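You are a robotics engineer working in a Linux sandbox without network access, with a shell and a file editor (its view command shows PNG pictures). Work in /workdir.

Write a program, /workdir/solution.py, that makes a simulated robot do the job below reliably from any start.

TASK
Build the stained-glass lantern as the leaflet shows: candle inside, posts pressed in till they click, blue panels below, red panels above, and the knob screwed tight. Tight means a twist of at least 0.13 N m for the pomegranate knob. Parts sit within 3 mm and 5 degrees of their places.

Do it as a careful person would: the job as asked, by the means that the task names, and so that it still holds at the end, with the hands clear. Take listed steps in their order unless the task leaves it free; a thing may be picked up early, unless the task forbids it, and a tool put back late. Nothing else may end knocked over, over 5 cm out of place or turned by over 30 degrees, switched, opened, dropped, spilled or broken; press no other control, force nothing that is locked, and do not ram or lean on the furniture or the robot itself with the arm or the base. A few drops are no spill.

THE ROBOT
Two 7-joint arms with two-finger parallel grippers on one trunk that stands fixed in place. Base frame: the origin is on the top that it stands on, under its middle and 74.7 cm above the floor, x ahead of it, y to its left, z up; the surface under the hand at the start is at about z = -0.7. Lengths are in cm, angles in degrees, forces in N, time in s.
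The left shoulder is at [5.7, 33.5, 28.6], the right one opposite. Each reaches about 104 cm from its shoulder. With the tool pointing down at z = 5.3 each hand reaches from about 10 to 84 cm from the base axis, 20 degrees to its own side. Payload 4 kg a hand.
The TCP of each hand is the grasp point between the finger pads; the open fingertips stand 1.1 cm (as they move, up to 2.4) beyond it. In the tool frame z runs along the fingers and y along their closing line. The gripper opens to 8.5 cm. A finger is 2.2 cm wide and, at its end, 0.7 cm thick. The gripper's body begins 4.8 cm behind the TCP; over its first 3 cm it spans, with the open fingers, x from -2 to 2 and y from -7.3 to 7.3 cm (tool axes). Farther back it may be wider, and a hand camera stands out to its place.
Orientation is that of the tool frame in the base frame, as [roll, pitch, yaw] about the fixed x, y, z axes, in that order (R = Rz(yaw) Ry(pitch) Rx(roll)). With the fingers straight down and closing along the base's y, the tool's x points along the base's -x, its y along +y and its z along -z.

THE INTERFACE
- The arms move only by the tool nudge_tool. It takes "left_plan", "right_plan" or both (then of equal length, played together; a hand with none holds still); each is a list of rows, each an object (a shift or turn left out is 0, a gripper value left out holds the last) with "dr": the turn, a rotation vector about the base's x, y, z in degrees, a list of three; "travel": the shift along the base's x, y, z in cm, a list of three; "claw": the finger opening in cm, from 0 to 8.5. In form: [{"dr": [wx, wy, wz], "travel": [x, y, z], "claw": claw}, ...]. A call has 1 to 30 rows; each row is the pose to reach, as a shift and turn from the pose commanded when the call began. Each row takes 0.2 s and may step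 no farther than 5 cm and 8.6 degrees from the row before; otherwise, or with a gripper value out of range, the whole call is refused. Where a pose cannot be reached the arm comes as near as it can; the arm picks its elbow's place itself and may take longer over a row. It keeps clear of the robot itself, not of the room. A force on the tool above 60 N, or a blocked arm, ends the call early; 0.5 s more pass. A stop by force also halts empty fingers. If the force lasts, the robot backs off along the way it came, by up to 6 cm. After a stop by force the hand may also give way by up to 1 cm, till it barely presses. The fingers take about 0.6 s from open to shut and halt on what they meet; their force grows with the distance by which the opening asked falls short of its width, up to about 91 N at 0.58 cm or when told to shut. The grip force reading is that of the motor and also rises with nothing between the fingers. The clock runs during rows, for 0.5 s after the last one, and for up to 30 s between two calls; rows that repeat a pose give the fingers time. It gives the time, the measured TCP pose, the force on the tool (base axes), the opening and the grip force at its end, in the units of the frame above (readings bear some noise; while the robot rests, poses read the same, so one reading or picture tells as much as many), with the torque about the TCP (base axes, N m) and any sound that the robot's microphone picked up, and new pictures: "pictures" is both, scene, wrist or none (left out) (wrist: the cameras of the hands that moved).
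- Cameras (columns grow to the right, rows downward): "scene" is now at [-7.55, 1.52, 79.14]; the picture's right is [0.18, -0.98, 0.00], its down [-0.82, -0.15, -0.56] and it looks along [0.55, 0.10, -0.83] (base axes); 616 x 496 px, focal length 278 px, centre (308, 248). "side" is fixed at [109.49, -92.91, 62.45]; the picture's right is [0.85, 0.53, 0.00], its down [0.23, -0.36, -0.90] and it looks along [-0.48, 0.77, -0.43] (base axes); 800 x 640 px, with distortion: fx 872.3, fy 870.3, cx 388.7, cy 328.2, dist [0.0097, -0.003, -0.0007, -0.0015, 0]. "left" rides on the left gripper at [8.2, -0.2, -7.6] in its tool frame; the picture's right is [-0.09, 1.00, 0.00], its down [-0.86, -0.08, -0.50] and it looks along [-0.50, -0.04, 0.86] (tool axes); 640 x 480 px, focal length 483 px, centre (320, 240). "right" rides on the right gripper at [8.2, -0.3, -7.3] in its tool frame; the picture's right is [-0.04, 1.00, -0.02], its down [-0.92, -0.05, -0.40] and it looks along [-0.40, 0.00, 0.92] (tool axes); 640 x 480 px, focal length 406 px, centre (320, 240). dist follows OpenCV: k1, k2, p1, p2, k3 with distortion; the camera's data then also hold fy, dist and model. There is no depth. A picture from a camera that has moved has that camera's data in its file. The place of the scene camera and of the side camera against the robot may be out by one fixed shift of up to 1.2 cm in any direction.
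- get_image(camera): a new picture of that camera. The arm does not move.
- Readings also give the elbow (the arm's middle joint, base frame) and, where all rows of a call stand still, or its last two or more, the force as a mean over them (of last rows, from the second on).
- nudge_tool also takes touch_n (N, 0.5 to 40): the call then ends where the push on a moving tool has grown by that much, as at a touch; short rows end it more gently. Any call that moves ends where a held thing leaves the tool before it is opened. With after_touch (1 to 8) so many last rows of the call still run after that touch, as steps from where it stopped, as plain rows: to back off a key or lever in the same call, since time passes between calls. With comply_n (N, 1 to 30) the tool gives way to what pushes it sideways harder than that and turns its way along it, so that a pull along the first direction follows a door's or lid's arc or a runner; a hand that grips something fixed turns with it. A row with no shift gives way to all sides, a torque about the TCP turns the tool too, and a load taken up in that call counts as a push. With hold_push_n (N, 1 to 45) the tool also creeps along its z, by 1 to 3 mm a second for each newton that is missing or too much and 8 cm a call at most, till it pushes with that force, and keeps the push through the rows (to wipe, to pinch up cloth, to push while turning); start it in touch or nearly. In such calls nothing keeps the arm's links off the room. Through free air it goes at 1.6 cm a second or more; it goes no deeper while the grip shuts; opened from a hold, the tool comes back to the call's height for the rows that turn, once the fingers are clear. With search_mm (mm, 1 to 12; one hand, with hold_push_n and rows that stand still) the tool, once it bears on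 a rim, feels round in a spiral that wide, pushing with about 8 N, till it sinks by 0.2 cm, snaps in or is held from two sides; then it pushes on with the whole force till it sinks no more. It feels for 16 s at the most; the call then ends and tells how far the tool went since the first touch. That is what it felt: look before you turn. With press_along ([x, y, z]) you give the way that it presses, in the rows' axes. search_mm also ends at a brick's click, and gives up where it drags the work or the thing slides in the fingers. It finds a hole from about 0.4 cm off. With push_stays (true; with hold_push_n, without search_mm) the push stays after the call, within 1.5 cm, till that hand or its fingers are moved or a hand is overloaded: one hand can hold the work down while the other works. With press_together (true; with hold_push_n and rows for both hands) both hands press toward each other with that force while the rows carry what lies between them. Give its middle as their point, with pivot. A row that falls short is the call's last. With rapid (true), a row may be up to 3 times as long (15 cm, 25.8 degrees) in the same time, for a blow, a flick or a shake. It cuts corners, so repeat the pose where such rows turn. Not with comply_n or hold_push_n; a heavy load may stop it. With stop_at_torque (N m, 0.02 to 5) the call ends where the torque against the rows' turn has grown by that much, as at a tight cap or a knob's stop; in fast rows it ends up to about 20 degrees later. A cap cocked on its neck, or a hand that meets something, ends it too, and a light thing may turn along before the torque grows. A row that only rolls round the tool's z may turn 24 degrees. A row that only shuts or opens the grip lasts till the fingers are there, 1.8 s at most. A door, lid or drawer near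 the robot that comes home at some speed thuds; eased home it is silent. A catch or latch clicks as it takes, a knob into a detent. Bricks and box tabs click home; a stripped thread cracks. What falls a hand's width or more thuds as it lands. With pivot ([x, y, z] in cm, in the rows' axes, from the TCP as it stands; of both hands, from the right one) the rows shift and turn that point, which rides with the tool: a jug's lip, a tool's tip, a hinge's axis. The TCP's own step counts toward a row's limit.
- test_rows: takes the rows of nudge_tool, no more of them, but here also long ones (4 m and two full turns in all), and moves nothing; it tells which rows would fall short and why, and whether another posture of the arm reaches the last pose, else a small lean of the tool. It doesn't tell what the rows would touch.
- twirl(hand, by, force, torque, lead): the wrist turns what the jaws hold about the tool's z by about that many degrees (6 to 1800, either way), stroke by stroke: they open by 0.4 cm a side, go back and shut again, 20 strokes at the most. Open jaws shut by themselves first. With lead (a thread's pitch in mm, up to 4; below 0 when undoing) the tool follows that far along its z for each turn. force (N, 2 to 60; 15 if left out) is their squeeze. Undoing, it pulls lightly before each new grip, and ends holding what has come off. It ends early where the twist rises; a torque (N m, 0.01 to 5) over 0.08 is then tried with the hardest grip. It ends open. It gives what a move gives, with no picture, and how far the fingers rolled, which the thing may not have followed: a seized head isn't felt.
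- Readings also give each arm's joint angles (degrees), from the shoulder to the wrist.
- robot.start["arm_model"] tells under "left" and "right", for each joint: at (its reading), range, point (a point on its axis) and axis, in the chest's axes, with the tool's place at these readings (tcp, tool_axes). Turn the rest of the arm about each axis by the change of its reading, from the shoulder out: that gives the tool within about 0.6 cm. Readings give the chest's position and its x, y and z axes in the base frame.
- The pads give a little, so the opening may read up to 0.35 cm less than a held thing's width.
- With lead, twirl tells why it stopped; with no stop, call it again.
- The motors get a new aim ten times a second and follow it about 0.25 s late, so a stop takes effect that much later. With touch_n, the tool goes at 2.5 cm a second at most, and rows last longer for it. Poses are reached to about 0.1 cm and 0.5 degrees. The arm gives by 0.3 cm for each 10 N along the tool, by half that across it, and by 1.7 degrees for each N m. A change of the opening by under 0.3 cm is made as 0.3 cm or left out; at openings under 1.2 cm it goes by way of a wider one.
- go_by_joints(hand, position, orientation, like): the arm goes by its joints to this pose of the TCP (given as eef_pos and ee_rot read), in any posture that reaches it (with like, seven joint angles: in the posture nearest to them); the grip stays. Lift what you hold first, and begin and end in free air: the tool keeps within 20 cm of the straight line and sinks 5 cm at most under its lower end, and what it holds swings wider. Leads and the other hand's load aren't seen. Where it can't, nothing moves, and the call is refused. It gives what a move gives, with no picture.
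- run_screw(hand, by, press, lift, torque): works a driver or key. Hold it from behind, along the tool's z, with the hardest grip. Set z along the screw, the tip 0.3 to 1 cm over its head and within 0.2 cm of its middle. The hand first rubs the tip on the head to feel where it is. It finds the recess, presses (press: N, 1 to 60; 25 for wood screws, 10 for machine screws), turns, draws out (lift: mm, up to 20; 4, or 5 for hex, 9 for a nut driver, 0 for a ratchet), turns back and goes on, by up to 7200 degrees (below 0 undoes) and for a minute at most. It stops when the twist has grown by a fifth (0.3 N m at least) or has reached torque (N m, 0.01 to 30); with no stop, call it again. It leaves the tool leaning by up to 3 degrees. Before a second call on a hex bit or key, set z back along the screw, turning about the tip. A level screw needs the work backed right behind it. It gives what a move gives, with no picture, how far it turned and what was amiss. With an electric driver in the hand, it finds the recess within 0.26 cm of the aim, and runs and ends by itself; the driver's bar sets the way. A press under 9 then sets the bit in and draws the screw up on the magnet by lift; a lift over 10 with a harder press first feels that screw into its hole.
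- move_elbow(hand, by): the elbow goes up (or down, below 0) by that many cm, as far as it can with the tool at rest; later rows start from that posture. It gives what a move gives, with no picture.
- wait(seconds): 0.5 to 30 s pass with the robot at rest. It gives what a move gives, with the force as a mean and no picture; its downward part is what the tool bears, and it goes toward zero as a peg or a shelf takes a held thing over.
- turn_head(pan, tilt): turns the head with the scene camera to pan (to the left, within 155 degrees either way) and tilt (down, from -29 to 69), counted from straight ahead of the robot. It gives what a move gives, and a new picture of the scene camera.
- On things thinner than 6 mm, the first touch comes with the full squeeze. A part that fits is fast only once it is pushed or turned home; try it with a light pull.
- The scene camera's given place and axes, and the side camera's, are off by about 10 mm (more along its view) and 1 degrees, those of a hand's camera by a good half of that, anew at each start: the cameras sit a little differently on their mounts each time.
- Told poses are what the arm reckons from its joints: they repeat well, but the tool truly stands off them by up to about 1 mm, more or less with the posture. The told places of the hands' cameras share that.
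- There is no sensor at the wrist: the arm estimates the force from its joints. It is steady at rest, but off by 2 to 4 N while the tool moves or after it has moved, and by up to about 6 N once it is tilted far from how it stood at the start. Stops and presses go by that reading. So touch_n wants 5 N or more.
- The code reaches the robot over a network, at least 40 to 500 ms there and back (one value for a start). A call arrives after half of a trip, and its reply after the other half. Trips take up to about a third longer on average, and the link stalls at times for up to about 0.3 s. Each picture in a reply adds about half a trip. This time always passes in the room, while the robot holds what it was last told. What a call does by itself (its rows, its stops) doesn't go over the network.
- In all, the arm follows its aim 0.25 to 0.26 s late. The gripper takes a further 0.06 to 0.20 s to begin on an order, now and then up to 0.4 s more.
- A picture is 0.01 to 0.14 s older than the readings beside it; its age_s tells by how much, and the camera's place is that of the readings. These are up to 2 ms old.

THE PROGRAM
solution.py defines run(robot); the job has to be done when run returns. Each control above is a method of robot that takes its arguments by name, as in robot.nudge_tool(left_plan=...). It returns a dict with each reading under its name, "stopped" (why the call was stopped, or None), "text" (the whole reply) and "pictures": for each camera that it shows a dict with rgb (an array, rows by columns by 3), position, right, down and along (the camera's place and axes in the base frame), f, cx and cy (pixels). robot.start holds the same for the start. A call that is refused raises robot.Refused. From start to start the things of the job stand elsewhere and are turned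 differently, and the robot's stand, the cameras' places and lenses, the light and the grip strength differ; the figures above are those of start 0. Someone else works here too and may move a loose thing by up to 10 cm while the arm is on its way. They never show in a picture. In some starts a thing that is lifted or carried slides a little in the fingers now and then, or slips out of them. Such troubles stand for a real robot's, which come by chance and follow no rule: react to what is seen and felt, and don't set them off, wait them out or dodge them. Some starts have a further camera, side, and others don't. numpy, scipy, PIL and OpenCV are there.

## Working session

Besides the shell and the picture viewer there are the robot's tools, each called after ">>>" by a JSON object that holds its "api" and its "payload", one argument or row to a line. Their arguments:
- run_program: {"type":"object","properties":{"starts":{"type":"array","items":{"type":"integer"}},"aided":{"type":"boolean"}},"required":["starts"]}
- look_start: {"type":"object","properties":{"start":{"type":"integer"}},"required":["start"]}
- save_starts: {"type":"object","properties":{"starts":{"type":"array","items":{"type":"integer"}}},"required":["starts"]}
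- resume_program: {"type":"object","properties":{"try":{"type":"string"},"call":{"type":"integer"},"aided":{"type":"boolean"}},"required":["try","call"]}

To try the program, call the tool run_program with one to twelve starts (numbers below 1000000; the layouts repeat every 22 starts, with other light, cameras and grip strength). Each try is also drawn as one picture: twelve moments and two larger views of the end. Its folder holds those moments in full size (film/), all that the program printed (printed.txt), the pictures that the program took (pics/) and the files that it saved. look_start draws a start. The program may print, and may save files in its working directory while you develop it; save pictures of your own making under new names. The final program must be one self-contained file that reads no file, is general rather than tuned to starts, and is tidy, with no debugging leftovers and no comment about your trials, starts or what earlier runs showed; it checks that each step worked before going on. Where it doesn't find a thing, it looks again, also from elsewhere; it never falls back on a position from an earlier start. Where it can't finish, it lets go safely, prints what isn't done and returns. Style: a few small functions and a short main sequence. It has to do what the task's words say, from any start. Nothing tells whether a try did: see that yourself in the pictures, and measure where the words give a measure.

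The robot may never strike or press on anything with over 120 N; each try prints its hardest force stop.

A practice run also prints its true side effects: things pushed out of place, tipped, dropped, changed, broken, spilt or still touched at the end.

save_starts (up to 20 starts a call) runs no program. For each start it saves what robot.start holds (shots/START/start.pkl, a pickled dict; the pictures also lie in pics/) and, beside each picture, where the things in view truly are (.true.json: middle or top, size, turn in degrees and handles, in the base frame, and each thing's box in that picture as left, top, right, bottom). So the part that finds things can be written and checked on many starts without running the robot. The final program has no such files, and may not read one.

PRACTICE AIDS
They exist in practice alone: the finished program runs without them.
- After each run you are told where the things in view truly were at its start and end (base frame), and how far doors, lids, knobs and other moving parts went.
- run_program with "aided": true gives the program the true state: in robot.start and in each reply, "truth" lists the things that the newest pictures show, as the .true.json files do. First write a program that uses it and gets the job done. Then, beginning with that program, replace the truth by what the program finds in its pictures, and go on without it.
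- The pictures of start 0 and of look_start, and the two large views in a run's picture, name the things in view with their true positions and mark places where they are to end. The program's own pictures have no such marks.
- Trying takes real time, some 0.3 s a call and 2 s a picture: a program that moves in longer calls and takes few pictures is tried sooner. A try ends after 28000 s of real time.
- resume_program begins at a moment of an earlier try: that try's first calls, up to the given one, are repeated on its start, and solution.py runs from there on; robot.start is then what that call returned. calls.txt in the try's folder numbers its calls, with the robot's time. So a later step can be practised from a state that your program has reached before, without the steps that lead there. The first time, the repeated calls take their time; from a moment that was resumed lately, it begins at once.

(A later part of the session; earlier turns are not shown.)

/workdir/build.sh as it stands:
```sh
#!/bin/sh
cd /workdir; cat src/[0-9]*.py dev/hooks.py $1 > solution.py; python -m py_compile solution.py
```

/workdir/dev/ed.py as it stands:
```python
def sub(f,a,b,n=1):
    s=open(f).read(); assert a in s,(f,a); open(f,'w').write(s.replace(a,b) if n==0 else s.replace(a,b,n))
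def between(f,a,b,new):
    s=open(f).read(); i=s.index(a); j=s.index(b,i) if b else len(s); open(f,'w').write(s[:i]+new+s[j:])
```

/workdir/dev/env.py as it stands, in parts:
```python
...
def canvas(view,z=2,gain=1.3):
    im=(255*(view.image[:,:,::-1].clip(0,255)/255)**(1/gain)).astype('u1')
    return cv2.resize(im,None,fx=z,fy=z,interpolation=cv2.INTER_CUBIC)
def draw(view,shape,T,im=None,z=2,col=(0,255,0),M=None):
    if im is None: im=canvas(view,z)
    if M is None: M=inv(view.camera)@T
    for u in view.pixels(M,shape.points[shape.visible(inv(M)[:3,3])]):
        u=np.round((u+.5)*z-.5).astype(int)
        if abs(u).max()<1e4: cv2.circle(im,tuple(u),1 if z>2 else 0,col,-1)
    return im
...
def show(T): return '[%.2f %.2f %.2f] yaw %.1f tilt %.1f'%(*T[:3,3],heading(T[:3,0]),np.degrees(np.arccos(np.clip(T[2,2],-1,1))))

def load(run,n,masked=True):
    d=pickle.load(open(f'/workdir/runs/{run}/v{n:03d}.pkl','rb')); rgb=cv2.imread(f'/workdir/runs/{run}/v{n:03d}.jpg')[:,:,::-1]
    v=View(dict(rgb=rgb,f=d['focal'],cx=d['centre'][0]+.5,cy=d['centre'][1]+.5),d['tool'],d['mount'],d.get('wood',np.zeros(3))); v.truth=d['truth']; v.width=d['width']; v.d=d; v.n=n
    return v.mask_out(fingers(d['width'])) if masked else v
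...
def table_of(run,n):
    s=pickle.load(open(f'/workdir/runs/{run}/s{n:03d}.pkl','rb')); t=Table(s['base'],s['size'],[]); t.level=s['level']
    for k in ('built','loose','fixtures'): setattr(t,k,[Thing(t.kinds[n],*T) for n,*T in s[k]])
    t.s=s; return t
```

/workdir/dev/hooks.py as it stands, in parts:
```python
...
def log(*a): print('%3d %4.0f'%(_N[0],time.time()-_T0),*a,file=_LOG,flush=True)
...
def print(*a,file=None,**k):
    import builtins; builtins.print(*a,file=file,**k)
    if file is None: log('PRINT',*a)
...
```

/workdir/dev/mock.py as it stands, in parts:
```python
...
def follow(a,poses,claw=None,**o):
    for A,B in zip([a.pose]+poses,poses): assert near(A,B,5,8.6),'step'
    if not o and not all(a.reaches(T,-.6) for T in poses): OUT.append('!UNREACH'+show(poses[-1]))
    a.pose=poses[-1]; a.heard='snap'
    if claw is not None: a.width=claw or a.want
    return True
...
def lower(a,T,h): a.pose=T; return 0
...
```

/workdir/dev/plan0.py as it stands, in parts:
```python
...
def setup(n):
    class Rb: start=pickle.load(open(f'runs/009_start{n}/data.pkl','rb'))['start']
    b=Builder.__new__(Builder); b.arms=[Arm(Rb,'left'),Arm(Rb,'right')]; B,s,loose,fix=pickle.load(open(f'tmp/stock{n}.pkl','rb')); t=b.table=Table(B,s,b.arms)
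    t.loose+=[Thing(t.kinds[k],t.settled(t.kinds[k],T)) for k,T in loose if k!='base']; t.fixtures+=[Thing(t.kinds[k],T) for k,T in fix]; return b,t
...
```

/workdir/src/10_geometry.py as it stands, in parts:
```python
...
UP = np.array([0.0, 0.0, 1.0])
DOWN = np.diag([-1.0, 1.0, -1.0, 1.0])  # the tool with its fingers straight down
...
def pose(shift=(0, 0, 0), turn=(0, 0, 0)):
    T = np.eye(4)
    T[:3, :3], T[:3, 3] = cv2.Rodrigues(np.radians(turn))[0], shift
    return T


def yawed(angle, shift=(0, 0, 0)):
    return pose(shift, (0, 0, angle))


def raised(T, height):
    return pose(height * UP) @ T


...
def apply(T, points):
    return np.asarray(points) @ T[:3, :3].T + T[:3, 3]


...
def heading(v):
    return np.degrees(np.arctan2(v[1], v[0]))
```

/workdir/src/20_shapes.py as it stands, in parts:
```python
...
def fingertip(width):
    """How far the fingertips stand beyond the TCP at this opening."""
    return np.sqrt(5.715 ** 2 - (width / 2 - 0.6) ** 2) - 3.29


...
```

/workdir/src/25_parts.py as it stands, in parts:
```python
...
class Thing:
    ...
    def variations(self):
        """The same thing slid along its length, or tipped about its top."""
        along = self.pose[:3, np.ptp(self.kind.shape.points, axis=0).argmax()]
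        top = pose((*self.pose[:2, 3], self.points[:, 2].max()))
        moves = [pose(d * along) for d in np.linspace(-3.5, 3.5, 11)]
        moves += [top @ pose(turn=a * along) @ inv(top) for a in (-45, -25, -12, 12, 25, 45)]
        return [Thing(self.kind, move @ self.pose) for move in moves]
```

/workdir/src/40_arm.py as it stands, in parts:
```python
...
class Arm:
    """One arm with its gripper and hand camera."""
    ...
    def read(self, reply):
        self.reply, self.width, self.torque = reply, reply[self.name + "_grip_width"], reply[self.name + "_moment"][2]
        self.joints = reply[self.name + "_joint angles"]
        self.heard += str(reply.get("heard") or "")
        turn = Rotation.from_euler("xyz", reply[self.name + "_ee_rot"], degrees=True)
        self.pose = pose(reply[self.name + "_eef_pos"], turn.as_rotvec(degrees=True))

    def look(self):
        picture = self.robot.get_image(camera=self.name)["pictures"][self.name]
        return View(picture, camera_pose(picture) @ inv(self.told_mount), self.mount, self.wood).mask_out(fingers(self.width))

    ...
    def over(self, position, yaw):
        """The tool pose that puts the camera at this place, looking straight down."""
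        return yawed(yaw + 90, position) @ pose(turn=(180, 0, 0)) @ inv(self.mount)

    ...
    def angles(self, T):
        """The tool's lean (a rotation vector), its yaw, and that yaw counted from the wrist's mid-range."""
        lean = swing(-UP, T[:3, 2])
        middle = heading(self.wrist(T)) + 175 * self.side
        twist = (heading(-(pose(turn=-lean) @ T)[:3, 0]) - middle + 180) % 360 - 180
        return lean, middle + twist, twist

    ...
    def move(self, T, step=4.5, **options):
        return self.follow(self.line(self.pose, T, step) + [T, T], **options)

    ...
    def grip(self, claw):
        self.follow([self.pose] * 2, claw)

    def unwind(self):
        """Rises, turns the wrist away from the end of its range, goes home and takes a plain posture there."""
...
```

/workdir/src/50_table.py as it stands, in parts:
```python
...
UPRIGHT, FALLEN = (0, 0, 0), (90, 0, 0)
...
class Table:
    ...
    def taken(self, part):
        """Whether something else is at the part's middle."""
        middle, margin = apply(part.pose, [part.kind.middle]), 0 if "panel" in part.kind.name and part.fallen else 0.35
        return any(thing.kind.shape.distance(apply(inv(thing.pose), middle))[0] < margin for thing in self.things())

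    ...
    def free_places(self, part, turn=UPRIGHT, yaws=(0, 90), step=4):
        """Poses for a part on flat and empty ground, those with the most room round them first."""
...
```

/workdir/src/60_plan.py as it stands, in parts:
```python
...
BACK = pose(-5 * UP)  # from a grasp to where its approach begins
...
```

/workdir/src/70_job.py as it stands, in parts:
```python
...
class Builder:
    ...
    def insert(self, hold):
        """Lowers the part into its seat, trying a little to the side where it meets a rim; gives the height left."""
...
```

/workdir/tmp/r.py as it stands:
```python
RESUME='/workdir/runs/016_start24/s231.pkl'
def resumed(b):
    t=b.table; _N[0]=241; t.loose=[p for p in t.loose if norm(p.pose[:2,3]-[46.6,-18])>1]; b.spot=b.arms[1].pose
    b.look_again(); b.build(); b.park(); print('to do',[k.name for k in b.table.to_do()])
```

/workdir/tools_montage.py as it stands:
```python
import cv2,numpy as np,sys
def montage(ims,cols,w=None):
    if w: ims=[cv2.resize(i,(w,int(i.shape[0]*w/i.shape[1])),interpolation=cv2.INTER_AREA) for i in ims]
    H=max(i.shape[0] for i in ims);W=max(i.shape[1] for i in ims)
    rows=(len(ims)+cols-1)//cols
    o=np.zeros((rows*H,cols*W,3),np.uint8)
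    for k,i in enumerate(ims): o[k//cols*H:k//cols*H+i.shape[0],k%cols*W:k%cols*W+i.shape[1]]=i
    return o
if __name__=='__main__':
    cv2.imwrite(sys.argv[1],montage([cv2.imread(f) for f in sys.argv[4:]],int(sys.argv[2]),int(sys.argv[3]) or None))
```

```bash
cd /workdir && cat > tmp/e.py <<'EOF'
import sys; sys.path.insert(0,'dev')
from ed import *
T='src/50_table.py'; P='src/25_parts.py'
sub(T,'''        middle, margin = apply(part.pose, [part.kind.middle]), 0 if "panel" in part.kind.name and part.fallen else 0.35
''','''        middle, name = apply(part.pose, [part.kind.middle]), part.kind.name
        margin = 0 if name == "knob" or "panel" in name and part.fallen else 0.35
''')
sub(P,'''        """The same thing slid along its length, or tipped about its top."""''','''        """The same thing slid along its length; a panel also tipped about its top."""''')
sub(P,'''(-45, -25, -12, 12, 25, 45)]''','''(-45, -25, -12, 12, 25, 45) if "panel" in self.kind.name]''')
EOF
python tmp/e.py; ./build.sh tmp/r.py
```

```text
(no output)
```

>>> {"api": "resume_program", "payload": {
  "try": "016_start24",
  "call": 241,
  "aided": true
}}

```text
start 24: the program ran to its end; ended at 1358 s after 351 calls; force stops 2, the hardest at 64 N; side effects: lantern high3 was dropped, not set down; picture: runs/018_start24/film.png
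truly, at the start (base frame, cm): lantern base middle [53.4, 2.0, 1.4], turned -73.0 degrees; lantern candle middle [35.1, 21.0, 3.2], turned 172.0 degrees; blue lattice panel middle [57.1, -32.3, 4.0], turned -87.0 degrees; red lattice panel middle [56.9, -18.4, 4.0], turned 79.0 degrees; cross rail middle [40.3, -38.3, 1.3], turned 104.0 degrees; blue lattice panel middle [65.6, -29.7, 4.0], turned 83.0 degrees; red lattice panel middle [61.9, -18.0, 4.0], turned -106.0 degrees; cross rail middle [40.2, -33.2, 1.3], turned 118.0 degrees; blue lattice panel middle [46.7, -18.1, 4.0], turned -86.0 degrees; red lattice panel middle [50.9, -18.3, 4.0], turned 96.0 degrees; cross rail middle [34.6, -21.5, 0.9], turned 47.0 degrees; blue lattice panel middle [54.5, -29.9, 4.0], turned 88.0 degrees; red lattice panel middle [46.2, -29.2, 4.0], turned -95.0 degrees; cross rail middle [22.8, -32.4, 0.5], turned 175.0 degrees; top frame middle [56.0, 24.6, 1.3], turned -164.0 degrees; lantern roof middle [55.9, 39.7, 3.8], turned 79.0 degrees
truly, at the end (base frame, cm): lantern base middle [53.5, 2.0, 1.4], turned -73.0 degrees; lantern candle middle [53.4, 1.9, 3.7], turned 164.0 degrees; blue lattice panel middle [54.9, -2.7, 6.1], turned -163.0 degrees; red lattice panel middle [59.3, -18.2, 2.0], turned 90.0 degrees; cross rail middle [41.1, -37.5, 1.3], turned 103.0 degrees; blue lattice panel middle [52.0, 6.6, 6.1], turned 17.0 degrees; red lattice panel middle [65.7, -18.0, 2.1], turned -93.0 degrees; cross rail middle [41.2, -32.5, 1.3], turned 117.0 degrees; blue lattice panel middle [48.8, 0.5, 6.1], turned 107.0 degrees; red lattice panel middle [38.1, -4.1, 3.3], turned 90.0 degrees; cross rail middle [52.0, 6.7, 10.0], turned 17.0 degrees; blue lattice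 panel middle [58.2, 3.4, 6.1], turned 107.0 degrees; red lattice panel middle [33.9, -39.5, 0.2], turned 151.0 degrees; cross rail middle [58.2, 3.4, 10.0], turned -72.0 degrees; top frame middle [56.0, 24.6, 1.3], turned -164.0 degrees; lantern roof middle [55.9, 39.7, 3.8], turned 79.0 degrees
Looking again: the hand missed the blue panel
Looking again: the hand missed the red panel
Looking again: a part slipped from the right hand
Looking again: the hand missed the red panel
Looking again: the hand missed the red panel
Looking again: no rail is found where a hand can take it
Looking again: no rail is found where a hand can take it
Looking again: no rail is found where a hand can take it
Looking again: no rail is found where a hand can take it
Looking again: no rail is found where a hand can take it
Looking again: no rail is found where a hand can take it
to do ['rail', 'red panel', 'frame', 'roof', 'knob']
calls 592 wall 1445
```

```bash
cd /workdir && grep -v -E "fit sight|true in hand|TROUBLE in (adv|carry|pick)" runs/018_start24/log.txt | cut -c1-215 | head -150
```

```text
253  509   review [243, 245, 247, 249, 251, 253] missing {} base [53.34 2.14 0.08] y17.3 t0.0 [('blue panel', '[47.06 -17.91 2.15] y90.9 t69.9'), ('red panel', '[53.15 -17.92 2.14] y90.3 t87.2'), ('red panel', '[58.
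253  509 ADVANCE blue panel [-21   2  11  88   0  91  42] [  32   10  -17  128   43   42 -138]
257  538   fit inspect 0.71 d[ 0.05 -0.03 -0.01] r[ 0.1  0.  -0.2] [0.71 0.71 0.71]
257  539   plan right blue panel SEAT grasp [0.00 0.00 3.97] y180.0 t0.0 open 2.5 from [57.11 -32.19 4.10] y-87.1 t0.0 to [54.81 -2.56 6.19] y-162.7 t0.0
259  544     r  {'touch_n': 7} [57.09, -32.25, 8.07] F [2.0, 0.4, 1.0] w 2.44 0.0 
260  546     r  {} [57.09, -32.25, 8.08] F [2.1, 0.6, 1.0] w 0.48 50.8 
268  563     r  {'touch_n': 6} [54.74, -2.65, 24.59] F [1.3, -0.2, -0.5] w 0.48 50.4 stopped in row 10: touch
268  563    left [-0.01  0.   14.18] of 15.1
275  580     r  {'touch_n': 6} [54.82, -2.64, 14.79] F [1.0, -0.7, -0.2] w 0.48 50.6 
276  585     r  {'touch_n': 6} [54.82, -2.6, 10.16] F [0.5, 1.3, 2.3] w 0.48 50.9 stopped in row 17: touch
276  585    left [ 0.08  0.04 -0.24] of 15.1
277  586     r  {} [54.82, -2.59, 10.15] F [0.7, 1.6, 1.5] w 2.48 0.0 
282  593   fit check_seat 0.58 d[ 0.01 -0.04 -0.07] r[-0.6  0.  -0.2] 
282  593 ADVANCE blue panel [-21   2  11  88   0  91  42] [ 24  48 -31  62  24  75 -35]
286  602   fit inspect 0.55 d[-0.07 -0.19 -0.03] r[ 1.4 -0.1  0.5] [0.54 0.54 0.53]
286  603   plan right blue panel SEAT grasp [-3.20 1.70 0.00] y180.0 t90.0 open 8.5 from [47.10 -17.99 2.05] y-88.9 t71.2 to [48.62 0.60 6.19] y107.4 t0.0
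288  607     r  {'touch_n': 7} [46.45, -14.77, 3.61] F [1.5, -0.9, -0.1] w 8.53 0.1 
289  610     r  {} [46.3, -14.6, 4.54] F [-12.3, -1.5, 21.7] w 2.08 48.3 
290  615     l  {} [33.98, 49.96, 40.0] F [0.5, 0.3, 0.1] w 2.48 0.1 
292  621     r  {} [46.33, -14.55, 4.39] F [2.2, 0.4, 0.4] w 8.53 0.1 
293  622 PRINT Looking again: the hand missed the blue panel
306  684   review [296, 298, 300, 302, 304, 306] missing {'red panel': 1} base [53.30 2.11 0.08] y17.5 t0.0 [('blue panel', '[49.76 -17.44 2.11] y87.9 t89.6'), ('red panel', '[49.99 -29.12 2.01] y88.0 t72.4'), ('rai
331  760   review [309, 311, 313, 315, 317, 319, 321, 323, 325, 327, 329, 331] missing {} base [53.31 2.14 0.08] y17.4 t0.0 [('red panel', '[53.36 -17.69 4.10] y88.3 t0.0')]
331  760 ADVANCE blue panel [-21   2  11  88   0  91  42] [ 67  -9 -10 103  19  83 -72]
335  790   fit inspect 0.60 d[-0.   -0.05 -0.73] r[ 0.1  0.  -0.3] [0.56 0.56 0.56]
335  791   plan right red panel RELAY grasp [0.00 0.00 3.97] y180.0 t0.0 open 2.5 from [53.41 -17.69 3.38] y-92.0 t0.0 to [38.00 -4.00 3.38] y-90.0 t0.0
337  797     r  {'touch_n': 7} [53.39, -17.7, 7.37] F [1.3, -0.9, -0.1] w 2.48 0.0 
338  800     r  {} [53.4, -17.7, 7.39] F [1.3, -0.9, 0.1] w 0.48 50.8 
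341  812     r  {'touch_n': 6} [38.02, -4.01, 6.66] F [0.8, -1.1, 4.6] w 0.48 50.6 
341  812    left [ 0.02 -0.   -0.73] of 2.0
342  813     r  {} [38.03, -4.02, 6.54] F [1.4, 0.4, 0.9] w 2.48 0.0 
343  815 ADVANCE blue panel [-21   2  11  88   0  91  42] [ 42  30   0 105   0  45  48]
347  824   fit inspect 0.70 d[-0.11 -0.06  0.03] r[0.5 0.1 0.1] [0.7 0.7 0.7]
347  826   plan right blue panel SEAT grasp [3.20 1.53 0.00] y180.0 t90.0 open 8.5 from [49.82 -17.49 2.13] y-92.1 t89.5 to [48.61 0.67 6.19] y107.4 t0.0
349  832     r  {'touch_n': 7} [49.71, -20.67, 3.61] F [0.5, -1.4, 1.3] w 8.53 0.0 
350  835     r  {} [49.73, -20.66, 3.65] F [0.7, -1.0, 1.3] w 6.59 53.8 
359  864     l  {'touch_n': 7} [45.28, 3.54, 35.47] F [1.6, -0.1, 1.4] w 2.44 0.0 
360  865     l  {'touch_n': 7} [45.37, 3.23, 35.15] F [1.0, 0.4, 2.0] w 2.44 0.0 
361  867     l  {} [45.38, 3.26, 35.12] F [0.7, 0.8, 2.3] w 0.48 50.6 
362  869     r  {} [40.82, -1.14, 33.11] F [3.4, 1.7, 0.3] w 8.48 0.1 
364  873   fit hand_over 0.82 d[-0.14  0.01  0.11] r[0.9 0.1 0.4] [0.55]
372  901     l  {'touch_n': 6} [49.2, -0.6, 15.28] F [1.4, -0.8, 2.2] w 0.48 50.9 
373  908     l  {'touch_n': 6} [49.22, -0.57, 10.66] F [-0.5, -1.0, 2.4] w 0.48 50.4 stopped in row 16: touch
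373  908    left [ 0.04  0.02 -0.18] of 15.1
374  911     l  {} [49.22, -0.57, 10.65] F [-0.5, -1.3, 1.8] w 2.48 0.1 
379  918   fit check_seat 0.71 d[ 0.   -0.02  0.03] r[ 0.   0.3 -0.2] 
379  918 ADVANCE rail [ 27  44 -11  64   7  73  36] [-9  1 23 88  0 90 42]
384  928   fit inspect 0.54 d[-0.09  0.05  0.1 ] r[-0.   0.3 -0. ] [0.54 0.54 0.54]
384  928   plan right rail SEAT grasp [0.16 0.00 2.10] y180.0 t20.0 open 3.1 from [22.87 -32.37 0.65] y175.6 t0.0 to [58.21 3.54 10.06] y-72.6 t0.0
386  933     r  {'touch_n': 7} [22.63, -32.28, 2.76] F [1.5, -0.9, 0.9] w 3.13 0.0 
387  934     r  {} [22.64, -32.28, 2.76] F [1.5, -1.0, 1.2] w 1.11 53.6 
395  962     r  {'touch_n': 6} [58.16, 3.33, 12.4] F [1.6, 1.4, 2.4] w 1.11 54.1 
396  964     r  {'touch_n': 6} [58.16, 3.37, 12.37] F [0.8, 1.4, 2.7] w 1.11 54.1 stopped in row 3: touch
396  964    left [-0.01  0.05 -0.29] of 8.5
397  966     r  {} [58.16, 3.38, 12.36] F [1.2, 1.4, 1.9] w 3.09 0.1 
402  973   fit check_seat 0.54 d[ 0.01 -0.02 -0.2 ] r[ 0.2 -0.2 -0. ] 
402  973 ADVANCE rail [-16   1  16  88   0  90  42] [ 45  50 -10  53  24  89  53]
406  981   fit inspect 0.54 d[ 0.03 -0.1   0.03] r[ 0.  -0.4 -0.2] [0.54 0.54 0.53]
406  981   plan right rail SEAT grasp [0.00 0.00 2.03] y180.0 t0.0 open 1.9 from [34.47 -21.36 0.65] y-130.0 t0.0 to [51.92 6.75 10.06] y-162.6 t0.0
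408  986     r  {'touch_n': 7} [34.46, -21.37, 2.63] F [0.6, 0.6, 0.5] w 1.91 0.0 
409  988     r  {} [34.47, -21.37, 2.64] F [0.8, 0.5, 0.5] w 1.11 53.7 
417 1013     r  {'touch_n': 6} [51.94, 6.8, 12.19] F [-0.4, -0.1, 3.7] w 1.11 54.0 
418 1015     r  {'touch_n': 6} [51.95, 6.8, 12.19] F [0.0, 0.1, 2.3] w 1.11 53.9 stopped in row 3: touch
418 1015    left [ 0.02  0.03 -0.12] of 8.5
419 1017     r  {} [51.95, 6.8, 12.18] F [0.1, 0.4, 1.4] w 1.91 0.1 
424 1025   fit check_seat 0.56 d[ 0.03 -0.03 -0.11] r[-0.2 -0.4  0.1] 
424 1025 ADVANCE rail [-16   1  16  88   0  90  42] [ 47  51   2  46  -2  83 -28]
428 1032   fit inspect 0.65 d[ 0.61  0.52 -1.14] r[90.  -4.   1.3] [0.61 0.58 0.57]
428 1033   plan right red panel RELAY grasp [-3.20 1.70 0.00] y180.0 t90.0 open 8.5 from [50.00 -28.91 2.06] y-92.0 t71.7 to [30.00 -40.00 0.31] y120.0 t90.0
430 1041     r  {'touch_n': 7} [50.66, -25.72, 3.65] F [1.3, 0.6, -0.1] w 8.48 0.1 
431 1043     r  {} [50.77, -25.71, 4.64] F [1.6, 0.2, 18.4] w 1.95 53.9 
432 1046     r  {} [50.77, -25.74, 4.63] F [1.3, -0.7, 0.8] w 8.53 0.0 
433 1047 PRINT Looking again: the hand missed the red panel
445 1074   review [435, 437, 439, 441, 443, 445] missing {} base [53.41 1.93 0.08] y17.1 t0.0 [('red panel', '[48.56 -29.40 2.12] y96.9 t89.7')]
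445 1074 ADVANCE rail [-16   1  16  88   0  90  42] [-83  42 -80 129  31  21  55]
448 1090     r go_by_joints {'hand': 'right', 'position': [34.0, -50.0, 40.0], 'orientation': [180.0, 0.0, 10.000000000000002], 'like': [-32, 1, 0, 89, 0, 90, 42]} [33.97, -50.01, 39.96] F [1.1, -0.1, 1.2] w 8.53 0.
452 1097   fit inspect 0.72 d[-0.16  0.06 -0.08] r[-15.7  -5.   -2.3] [0.72 0.72 0.72]
452 1100   plan right red panel RELAY grasp [-1.50 1.53 0.00] y180.0 t90.0 open 8.5 from [48.56 -29.40 2.12] y-83.1 t89.7 to [30.00 -40.00 0.31] y120.0 t90.0
454 1106     r  {'touch_n': 7} [48.43, -27.9, 3.64] F [1.9, 0.6, 1.3] w 8.53 0.1 
455 1108     r  {} [48.45, -27.9, 3.68] F [1.8, 0.4, 1.4] w 6.59 53.9 
457 1114     r  {} [35.55, -37.59, 9.51] F [2.6, 0.9, 0.4] w 0.0 28.4 heard: thud / stopped in row 17: the held thing left the tool; the commanded pose is now the measured one
458 1116     r  {} [35.58, -37.6, 9.53] F [2.7, 1.2, 0.2] w 8.53 0.0 
459 1117 PRINT Looking again: a part slipped from the right hand
471 1152   review [461, 463, 465, 467, 469, 471] missing {} base [53.02 1.64 0.08] y17.2 t0.0 [('red panel', '[34.15 -38.07 0.70] y167.8 t89.3')]
471 1152 ADVANCE rail [-16   1  16  88   0  90  42] [ 53 -33 104 134  -8  42 127]
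474 1174     r go_by_joints {'hand': 'right', 'position': [34.0, -50.0, 40.0], 'orientation': [180.0, 0.0, 10.000000000000002], 'like': [-32, 1, 0, 89, 0, 90, 42]} [33.97, -50.02, 40.02] F [0.8, 1.0, 1.2] w 8.53 0.0
478 1180   fit inspect 0.62 d[ 0.03 -0.   -0.02] r[-0.6  0.  -0.9] [0.62 0.62 0.62]
478 1182   plan right red panel RELAY grasp [-1.50 1.53 0.00] y180.0 t90.0 open 8.5 from [34.12 -38.08 0.80] y167.8 t88.7 to [30.00 -40.00 0.31] y120.0 t90.0
480 1188     r  {'touch_n': 7} [35.5, -38.34, 2.47] F [0.8, 0.0, 0.9] w 8.53 0.1 
481 1190     r  {} [35.82, -38.29, 3.47] F [-1.3, 1.0, 8.9] w 2.04 1.8 stopped in row 2: the held thing left the tool; the commanded pose is now the measured one
482 1192     r  {} [35.71, -38.47, 3.46] F [0.4, 1.3, -0.3] w 8.53 0.2 
483 1194 PRINT Looking again: the hand missed the red panel
495 1219   review [485, 487, 489, 491, 493, 495] missing {} base [53.01 1.63 0.08] y17.3 t0.0 [('red panel', '[33.61 -40.84 0.31] y161.7 t90.0')]
495 1219 ADVANCE rail [-16   1  16  88   0  90  42] [-43  16  32 132 -46  65 175]
499 1235   fit inspect 0.68 d[ 0.06 -0.07 -0.03] r[-0.2  0.1 -0.3] [0.68 0.68 0.68]
499 1237   plan right red panel RELAY grasp [1.50 1.53 0.00] y180.0 t90.0 open 8.5 from [33.55 -40.85 0.31] y161.8 t90.0 to [38.00 24.00 1.03] y-90.0 t90.0
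501 1243     r  {'touch_n': 7} [32.1, -40.36, 1.9] F [2.5, -0.4, 1.2] w 8.53 0.0 
502 1245     r  {} [32.14, -40.44, 2.82] F [2.6, -0.8, 0.2] w 0.0 43.5 stops so far: 1, the hardest at 64 N / stopped in row 1: the force on the tool passed its limit at 64 N (the readings are from after the stop); 
503 1246     r  {} [32.12, -40.43, 2.84] F [2.7, -0.6, 0.3] w 8.48 0.1 stops so far: 1, the hardest at 64 N
504 1248 PRINT Looking again: the hand missed the red panel
516 1266   review [506, 508, 510, 512, 514, 516] missing {} base [53.23 1.64 0.08] y16.7 t0.0 []
516 1266 ADVANCE rail [-16   1  16  88   0  90  42] [ 47 -64  79 131  32  57  80]
519 1279     r go_by_joints {'hand': 'right', 'position': [34.0, -50.0, 40.0], 'orientation': [180.0, 0.0, 10.000000000000002], 'like': [-32, 1, 0, 89, 0, 90, 42]} [34.06, -50.04, 39.99] F [0.2, -1.3, -1.3] w 8.48 0
523 1285   fit inspect 0.68 d[ 0.06 -0.06 -0.03] r[-0.3  0.  -0.3] [0.68 0.68 0.68]
523 1287   plan right red panel RELAY grasp [1.50 1.53 0.00] y180.0 t90.0 open 8.5 from [33.69 -40.76 0.31] y160.1 t90.0 to [38.00 24.00 1.03] y-90.0 t90.0
525 1292     r  {'touch_n': 7} [32.3, -40.29, 1.81] F [1.3, 0.0, 0.8] w 8.48 0.1 stops so far: 1, the hardest at 64 N
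526 1294     r  {} [32.33, -40.27, 2.03] F [0.2, 0.0, 4.1] w 6.64 0.7 stops so far: 2, the hardest at 64 N / stopped in row 1: the force on the tool passed its limit at 60 N (the readings are from after the stop); t
529 1305     r  {'touch_n': 6} [38.03, 22.55, 2.45] F [2.1, -0.6, 1.1] w 6.59 0.1 stops so far: 2, the hardest at 64 N / stopped in row 17: touch
529 1305    left [ 0.03 -0.01 -0.3 ] of 2.0
530 1306     r  {} [38.03, 22.55, 2.44] F [2.2, -0.1, 0.3] w 8.48 0.1 stops so far: 2, the hardest at 64 N
531 1308 ADVANCE rail [-16   1  16  88   0  90  42] [ 50  60 -25  56  23  68  18]
531 1310 PRINT Looking again: no rail is found where a hand can take it
543 1333   review [533, 535, 537, 539, 541, 543] missing {} base [53.54 1.74 0.08] y16.5 t0.0 []
543 1333 ADVANCE rail [-16   1  16  88   0  90  42] [ 54 -28 117 130 -14  49 142]
543 1334 PRINT Looking again: no rail is found where a hand can take it
555 1359   review [545, 547, 549, 551, 553, 555] missing {} base [53.54 1.74 0.08] y16.5 t0.0 []
555 1359 ADVANCE rail [-16   1  16  88   0  90  42] [ 81 -18 155 129 -30  58 164]
555 1360 PRINT Looking again: no rail is found where a hand can take it
567 1387   review [557, 559, 561, 563, 565, 567] missing {} base [53.54 1.74 0.08] y16.5 t0.0 []
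567 1387 ADVANCE rail [-16   1  16  88   0  90  42] [ 81 -18 156 130 -30  58 163]
567 1389 PRINT Looking again: no rail is found where a hand can take it
579 1415   review [569, 571, 573, 575, 577, 579] missing {} base [53.54 1.74 0.08] y16.5 t0.0 []
579 1415 ADVANCE rail [-16   1  16  88   0  90  42] [ 81 -17 156 129 -30  58 164]
579 1416 PRINT Looking again: no rail is found where a hand can take it
591 1439   review [581, 583, 585, 587, 589, 591] missing {} base [53.32 1.67 0.08] y16.6 t0.0 []
591 1439 ADVANCE rail [-16   1  16  88   0  90  42] [ 80 -18 155 130 -30  58 164]
591 1440 PRINT Looking again: no rail is found where a hand can take it
592 1445 PRINT to do ['rail', 'red panel', 'frame', 'roof', 'knob']
592 1445 PRINT calls 592 wall 1445
```

```bash
cd /workdir && export OMP_NUM_THREADS=1 OPENBLAS_NUM_THREADS=1 && cat > tmp/a.py <<'EOF'
exec(open('dev/env.py').read())
R='018_start24'
for n in (253,331,424,531):
    t=table_of(R,n); print(n,[(p.kind.name,show(p.pose)) for p in t.loose if p.kind.name=='rail'])
ims=[]
for s,n in ((331,298),(543,535)):
    t=table_of(R,s); v=load(R,n); im=canvas(v,1.5)
    for p in t.loose+t.fixtures[3:]: draw(v,p.kind.shape,p.pose,im,z=1.5)
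    ims.append(im)
cv2.imwrite('/tmp/m.png',np.hstack(ims))
EOF
python tmp/a.py
```

```text
253 [('rail', '[22.80 -32.35 0.65] yaw 175.6 tilt 0.0'), ('rail', '[40.09 -33.16 1.37] yaw 118.7 tilt 0.0'), ('rail', '[34.38 -21.42 1.05] yaw 47.7 tilt 6.4'), ('rail', '[40.17 -38.26 1.37] yaw 104.3 tilt 0.0')]
331 [('rail', '[22.79 -32.31 0.65] yaw 175.6 tilt 0.0'), ('rail', '[34.37 -21.32 0.65] yaw 50.2 tilt 0.0'), ('rail', '[40.85 -32.85 1.37] yaw 117.9 tilt 0.0'), ('rail', '[60.82 -14.34 1.45] yaw 3.3 tilt 83.4')]
424 [('rail', '[40.85 -32.85 1.37] yaw 117.9 tilt 0.0'), ('rail', '[60.82 -14.34 1.45] yaw 3.3 tilt 83.4')]
531 [('rail', '[40.11 -32.55 0.22] yaw 116.1 tilt 90.1'), ('rail', '[60.82 -14.34 1.45] yaw 3.3 tilt 83.4')]
```

View /tmp/m.png

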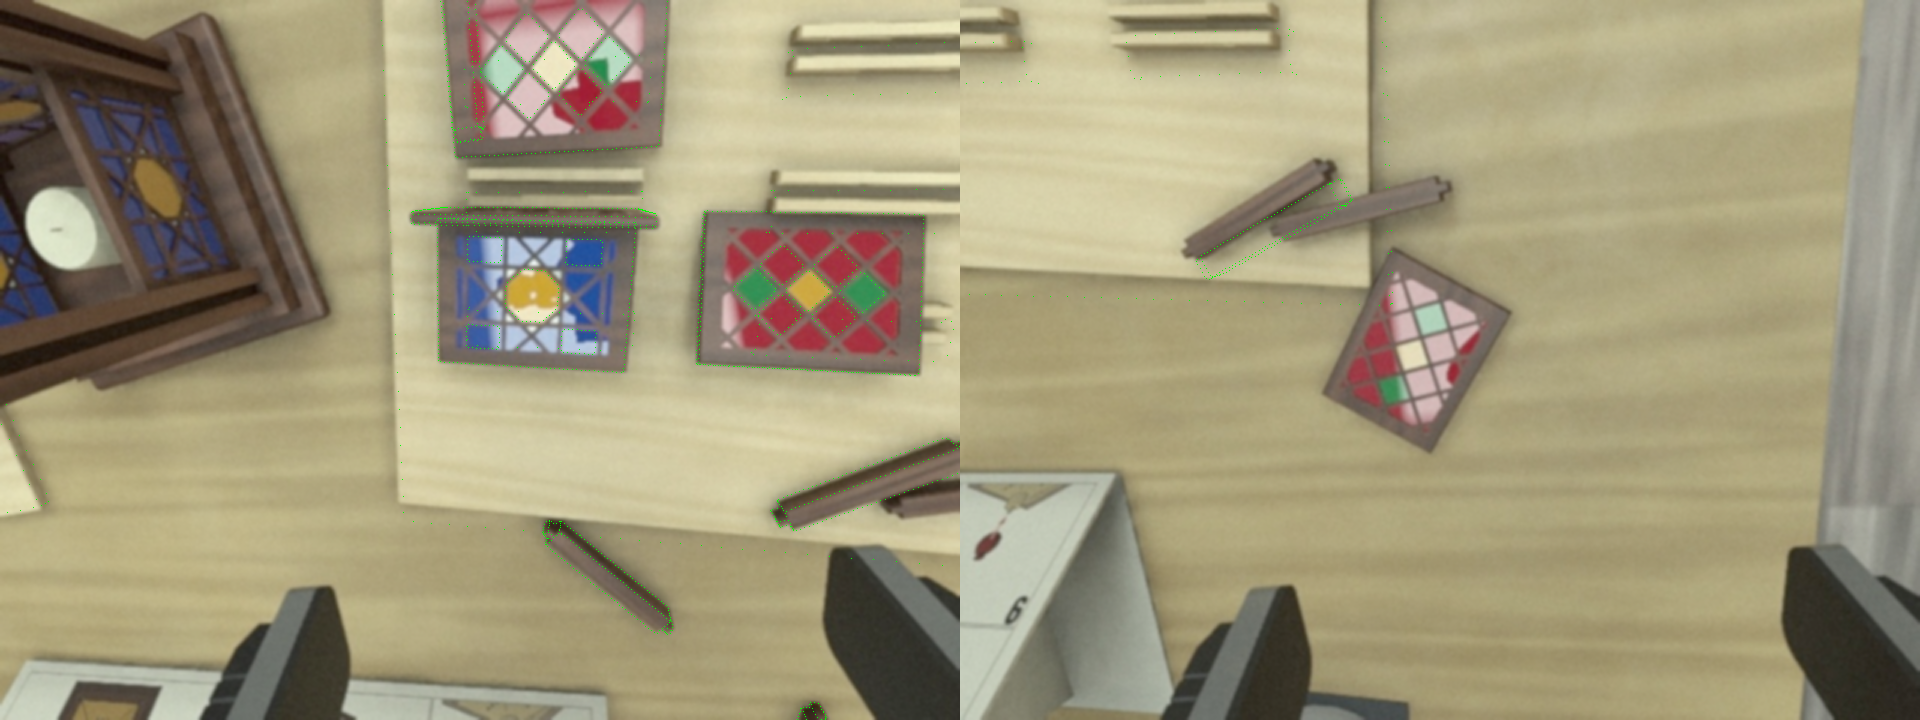

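```bash
cd /workdir && python - <<'EOF'
exec(open('dev/plan0.py').read().split('def simulate')[0])
b,t=setup(36)
for p in t.loose+t.fixtures: print(p.kind.name,show(p.pose))
p=[p for p in t.loose if 'panel' in p.kind.name][0]
print(t.size,t.level,[show(T) for T in t.free_places(p,FALLEN,(90,))[:12]])
EOF
```

```text
base [65.44 4.26 -0.82] yaw 13.8 tilt 0.0
post [55.92 19.92 -0.10] yaw 26.6 tilt 0.0
post [53.05 25.82 -0.10] yaw 26.7 tilt 0.0
post [50.17 31.69 -0.10] yaw 30.7 tilt 0.0
post [48.50 35.58 -0.10] yaw 24.5 tilt 0.0
frame [62.77 28.58 -0.10] yaw 36.6 tilt 0.0
roof [57.21 40.97 -0.10] yaw 27.0 tilt 0.0
candle [40.79 25.29 -0.10] yaw -0.6 tilt 0.0
knob [51.27 14.37 -0.10] yaw 26.8 tilt 0.0
blue panel [64.43 -21.08 3.17] yaw 114.2 tilt 0.0
blue panel [71.47 -33.03 3.17] yaw 107.6 tilt 0.0
red panel [56.29 -22.04 3.17] yaw 96.6 tilt 0.0
red panel [73.00 -19.70 3.17] yaw 96.6 tilt 0.0
blue panel [68.16 -33.52 3.17] yaw 96.8 tilt 0.0
red panel [57.73 -34.71 3.17] yaw 96.4 tilt 0.0
blue panel [59.40 -20.65 3.17] yaw 81.9 tilt 0.0
red panel [60.55 -34.31 3.17] yaw 106.4 tilt 0.0
rail [47.64 -22.46 0.46] yaw 90.5 tilt 0.0
rail [54.53 -27.58 0.46] yaw 102.1 tilt 0.0
rail [51.82 -42.90 0.46] yaw 137.6 tilt 0.0
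rail [28.30 -30.96 -0.25] yaw 57.4 tilt 0.0
pedestal [6.10 33.53 -0.82] yaw 0.0 tilt 0.0
pedestal [5.66 -33.41 -0.82] yaw 0.0 tilt 0.0
leaflet [24.17 7.44 -1.02] yaw -0.3 tilt 0.0
post board [54.54 30.21 -0.82] yaw 26.0 tilt 0.0
panel board [60.77 -27.95 -0.82] yaw 6.5 tilt 0.0
0.9903163410457652 -0.8154901266762234 ['[46.00 -4.00 -0.58] yaw 90.0 tilt 90.0', '[46.00 0.00 -0.58] yaw 90.0 tilt 90.0', '[42.00 -4.00 -0.58] yaw 90.0 tilt 90.0', '[42.00 0.00 -0.58] yaw 90.0 tilt 90.0', '[42.00 4.00 -0.58] yaw 90.0 tilt 90.0', '[38.00 -40.00 -0.58] yaw 90.0 tilt 90.0', '[38.00 -36.00 -0.58] yaw 90.0 tilt 90.0', '[42.00 -8.00 -0.58] yaw 90.0 tilt 90.0', '[50.00 -8.00 -0.58] yaw 90.0 tilt 90.0', '[46.00 -8.00 -0.58] yaw 90.0 tilt 90.0', '[50.00 -4.00 -0.58] yaw 90.0 tilt 90.0', '[30.00 40.00 -0.58] yaw 90.0 tilt 90.0']
```

```bash
cd /workdir && cat > tmp/e2.py <<'EOF'
def tr(arm,xy,name='panel'):
    arm.look(); x=min((x for x in arm.robot.truth if name in x['name']),key=lambda x:norm(np.array(x['centre'][:2])-xy))
    log('  TRUE',x['centre'],x['yaw'],x['tilt'],x['foot_top_z']); return x
def ft(a): return a.pose[2,3]-fingertip(a.width)
def _run(robot):
    arms=[Arm(robot,'left'),Arm(robot,'right')]
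    for a in arms: a.unwind()
    a=arms[1]
    def tool(x,z,dx=0): return min((yawed(x['yaw']+k,(*x['centre'][:2],z))@pose((dx,0,0))@DOWN for k in (0,180)),key=lambda T:abs(a.angles(T)[2]))
    a.move(a.over((56,-24,40),180)); x=tr(a,(56.3,-22))
    T=tool(x,x['centre'][2]+4.4); a.move(raised(T,6),claw=1.6); a.move(T,1); a.grip(0); a.move(raised(T,9),1)
    G=inv(yawed(x['yaw'],x['centre']))@T
    P=yawed(90*np.sign(np.sin(np.radians(x['yaw']))),(47,-4,-.8))@pose(turn=(35*np.sign(np.sin(np.radians(x['yaw'])))*-1,0,0))@pose(3.4*UP)
    a.move(raised(P@G,9)); a.move(raised(P@G,2)); a.lower(P@G,2); a.grip(2); a.move(a.pose@BACK,1)
    def see():
        a.move(raised(a.pose,4)); a.move(a.over((44,-4,30),heading(a.pose[:3,0])),claw=8.5); return tr(a,(44,-4))
    def test():
        T=a.pose; log('  gripped tip %.2f'%ft(a)); a.move(raised(T,2),.9)
        U=a.pose; a.follow([pose((d,d,0))@U for d in (3,0,-3,0,0)]); tr(a,(44,-4)); log('  lifted tip %.2f w %.2f'%(ft(a),a.width))
        if a.width>6: a.lower(T,2)
        a.grip(8.5)
    x=see(); z=x['foot_top_z'][0]
    T=tool(x,z+fingertip(7.4),1.5); a.move(raised(T,2),claw=7.4); a.lower(T,2); z=ft(a); log('TABLE %.2f'%z); a.grip(8.5)
    for dz in (.2,.1,0):
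        log('TRIAL fast',dz); x=see(); T=tool(x,z+fingertip(6.55)+dz,1.5); a.move(raised(T,2)); a.move(T,.5); a.grip(0); test()
    for dz in (.2,.1,0,-.1):
        log('TRIAL slow',dz); x=see(); T=tool(x,z+fingertip(6.55)+dz,1.5); a.move(raised(T,2)); a.move(T,.5)
        for w in (7.4,7.05,6.7,6.35,0): a.grip(w)
        test()
    log('TRIAL touch'); x=see(); T=tool(x,z+fingertip(7),1.5); a.move(raised(T,2),claw=7); a.lower(T,2); a.grip(0); test()
EOF
./build.sh tmp/e2.py
```

```text
(no output)
```

>>> {"api": "run_program", "payload": {
  "starts": [36],
  "aided": true
}}

```text
start 36: the program ran to its end; ended at 274 s after 125 calls; force stops 0; side effects: the hand isn't clear of lantern high1; picture: runs/019_start36/film.png
truly, at the start (base frame, cm): lantern base middle [65.3, 4.2, 0.6], turned -76.0 degrees; lantern candle middle [40.7, 25.2, 2.4], turned 68.0 degrees; blue lattice panel middle [71.4, -33.0, 3.2], turned -73.0 degrees; red lattice panel middle [72.9, -19.7, 3.2], turned -83.0 degrees; cross rail middle [54.5, -27.6, 0.5], turned 102.0 degrees; blue lattice panel middle [64.4, -21.1, 3.2], turned -66.0 degrees; red lattice panel middle [56.3, -22.1, 3.2], turned 96.0 degrees; cross rail middle [28.2, -31.0, -0.3], turned -122.0 degrees; blue lattice panel middle [59.4, -20.7, 3.2], turned -98.0 degrees; red lattice panel middle [60.5, -34.3, 3.2], turned -74.0 degrees; cross rail middle [47.6, -22.5, 0.5], turned 91.0 degrees; blue lattice panel middle [68.1, -33.5, 3.2], turned 96.0 degrees; red lattice panel middle [57.7, -34.7, 3.2], turned -84.0 degrees; cross rail middle [51.8, -42.9, 0.5], turned -42.0 degrees; top frame middle [62.6, 28.4, 0.5], turned -53.0 degrees; lantern roof middle [57.1, 40.8, 3.0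], turned -63.0 degrees
truly, at the end (base frame, cm): lantern base middle [65.3, 4.2, 0.6], turned -76.0 degrees; lantern candle middle [40.7, 25.2, 2.4], turned 68.0 degrees; blue lattice panel middle [71.4, -33.0, 3.2], turned -73.0 degrees; red lattice panel middle [72.9, -19.7, 3.2], turned -83.0 degrees; cross rail middle [54.5, -27.6, 0.5], turned 102.0 degrees; blue lattice panel middle [64.4, -21.1, 3.2], turned -66.0 degrees; red lattice panel middle [44.3, -3.6, -0.6], turned 89.0 degrees; cross rail middle [28.2, -31.0, -0.3], turned -122.0 degrees; blue lattice panel middle [59.3, -20.7, 3.2], turned -98.0 degrees; red lattice panel middle [60.5, -34.3, 3.2], turned -74.0 degrees; cross rail middle [47.6, -22.5, 0.5], turned 91.0 degrees; blue lattice panel middle [68.1, -33.5, 3.2], turned 97.0 degrees; red lattice panel middle [57.7, -34.7, 3.2], turned -83.0 degrees; cross rail middle [51.8, -42.9, 0.5], turned -42.0 degrees; top frame middle [62.6, 28.4, 0.5], turned -53.0 degrees; lantern roof middle [57.1, 40.8, 3.0], turned -63.0 degrees
calls 125 wall 246
```

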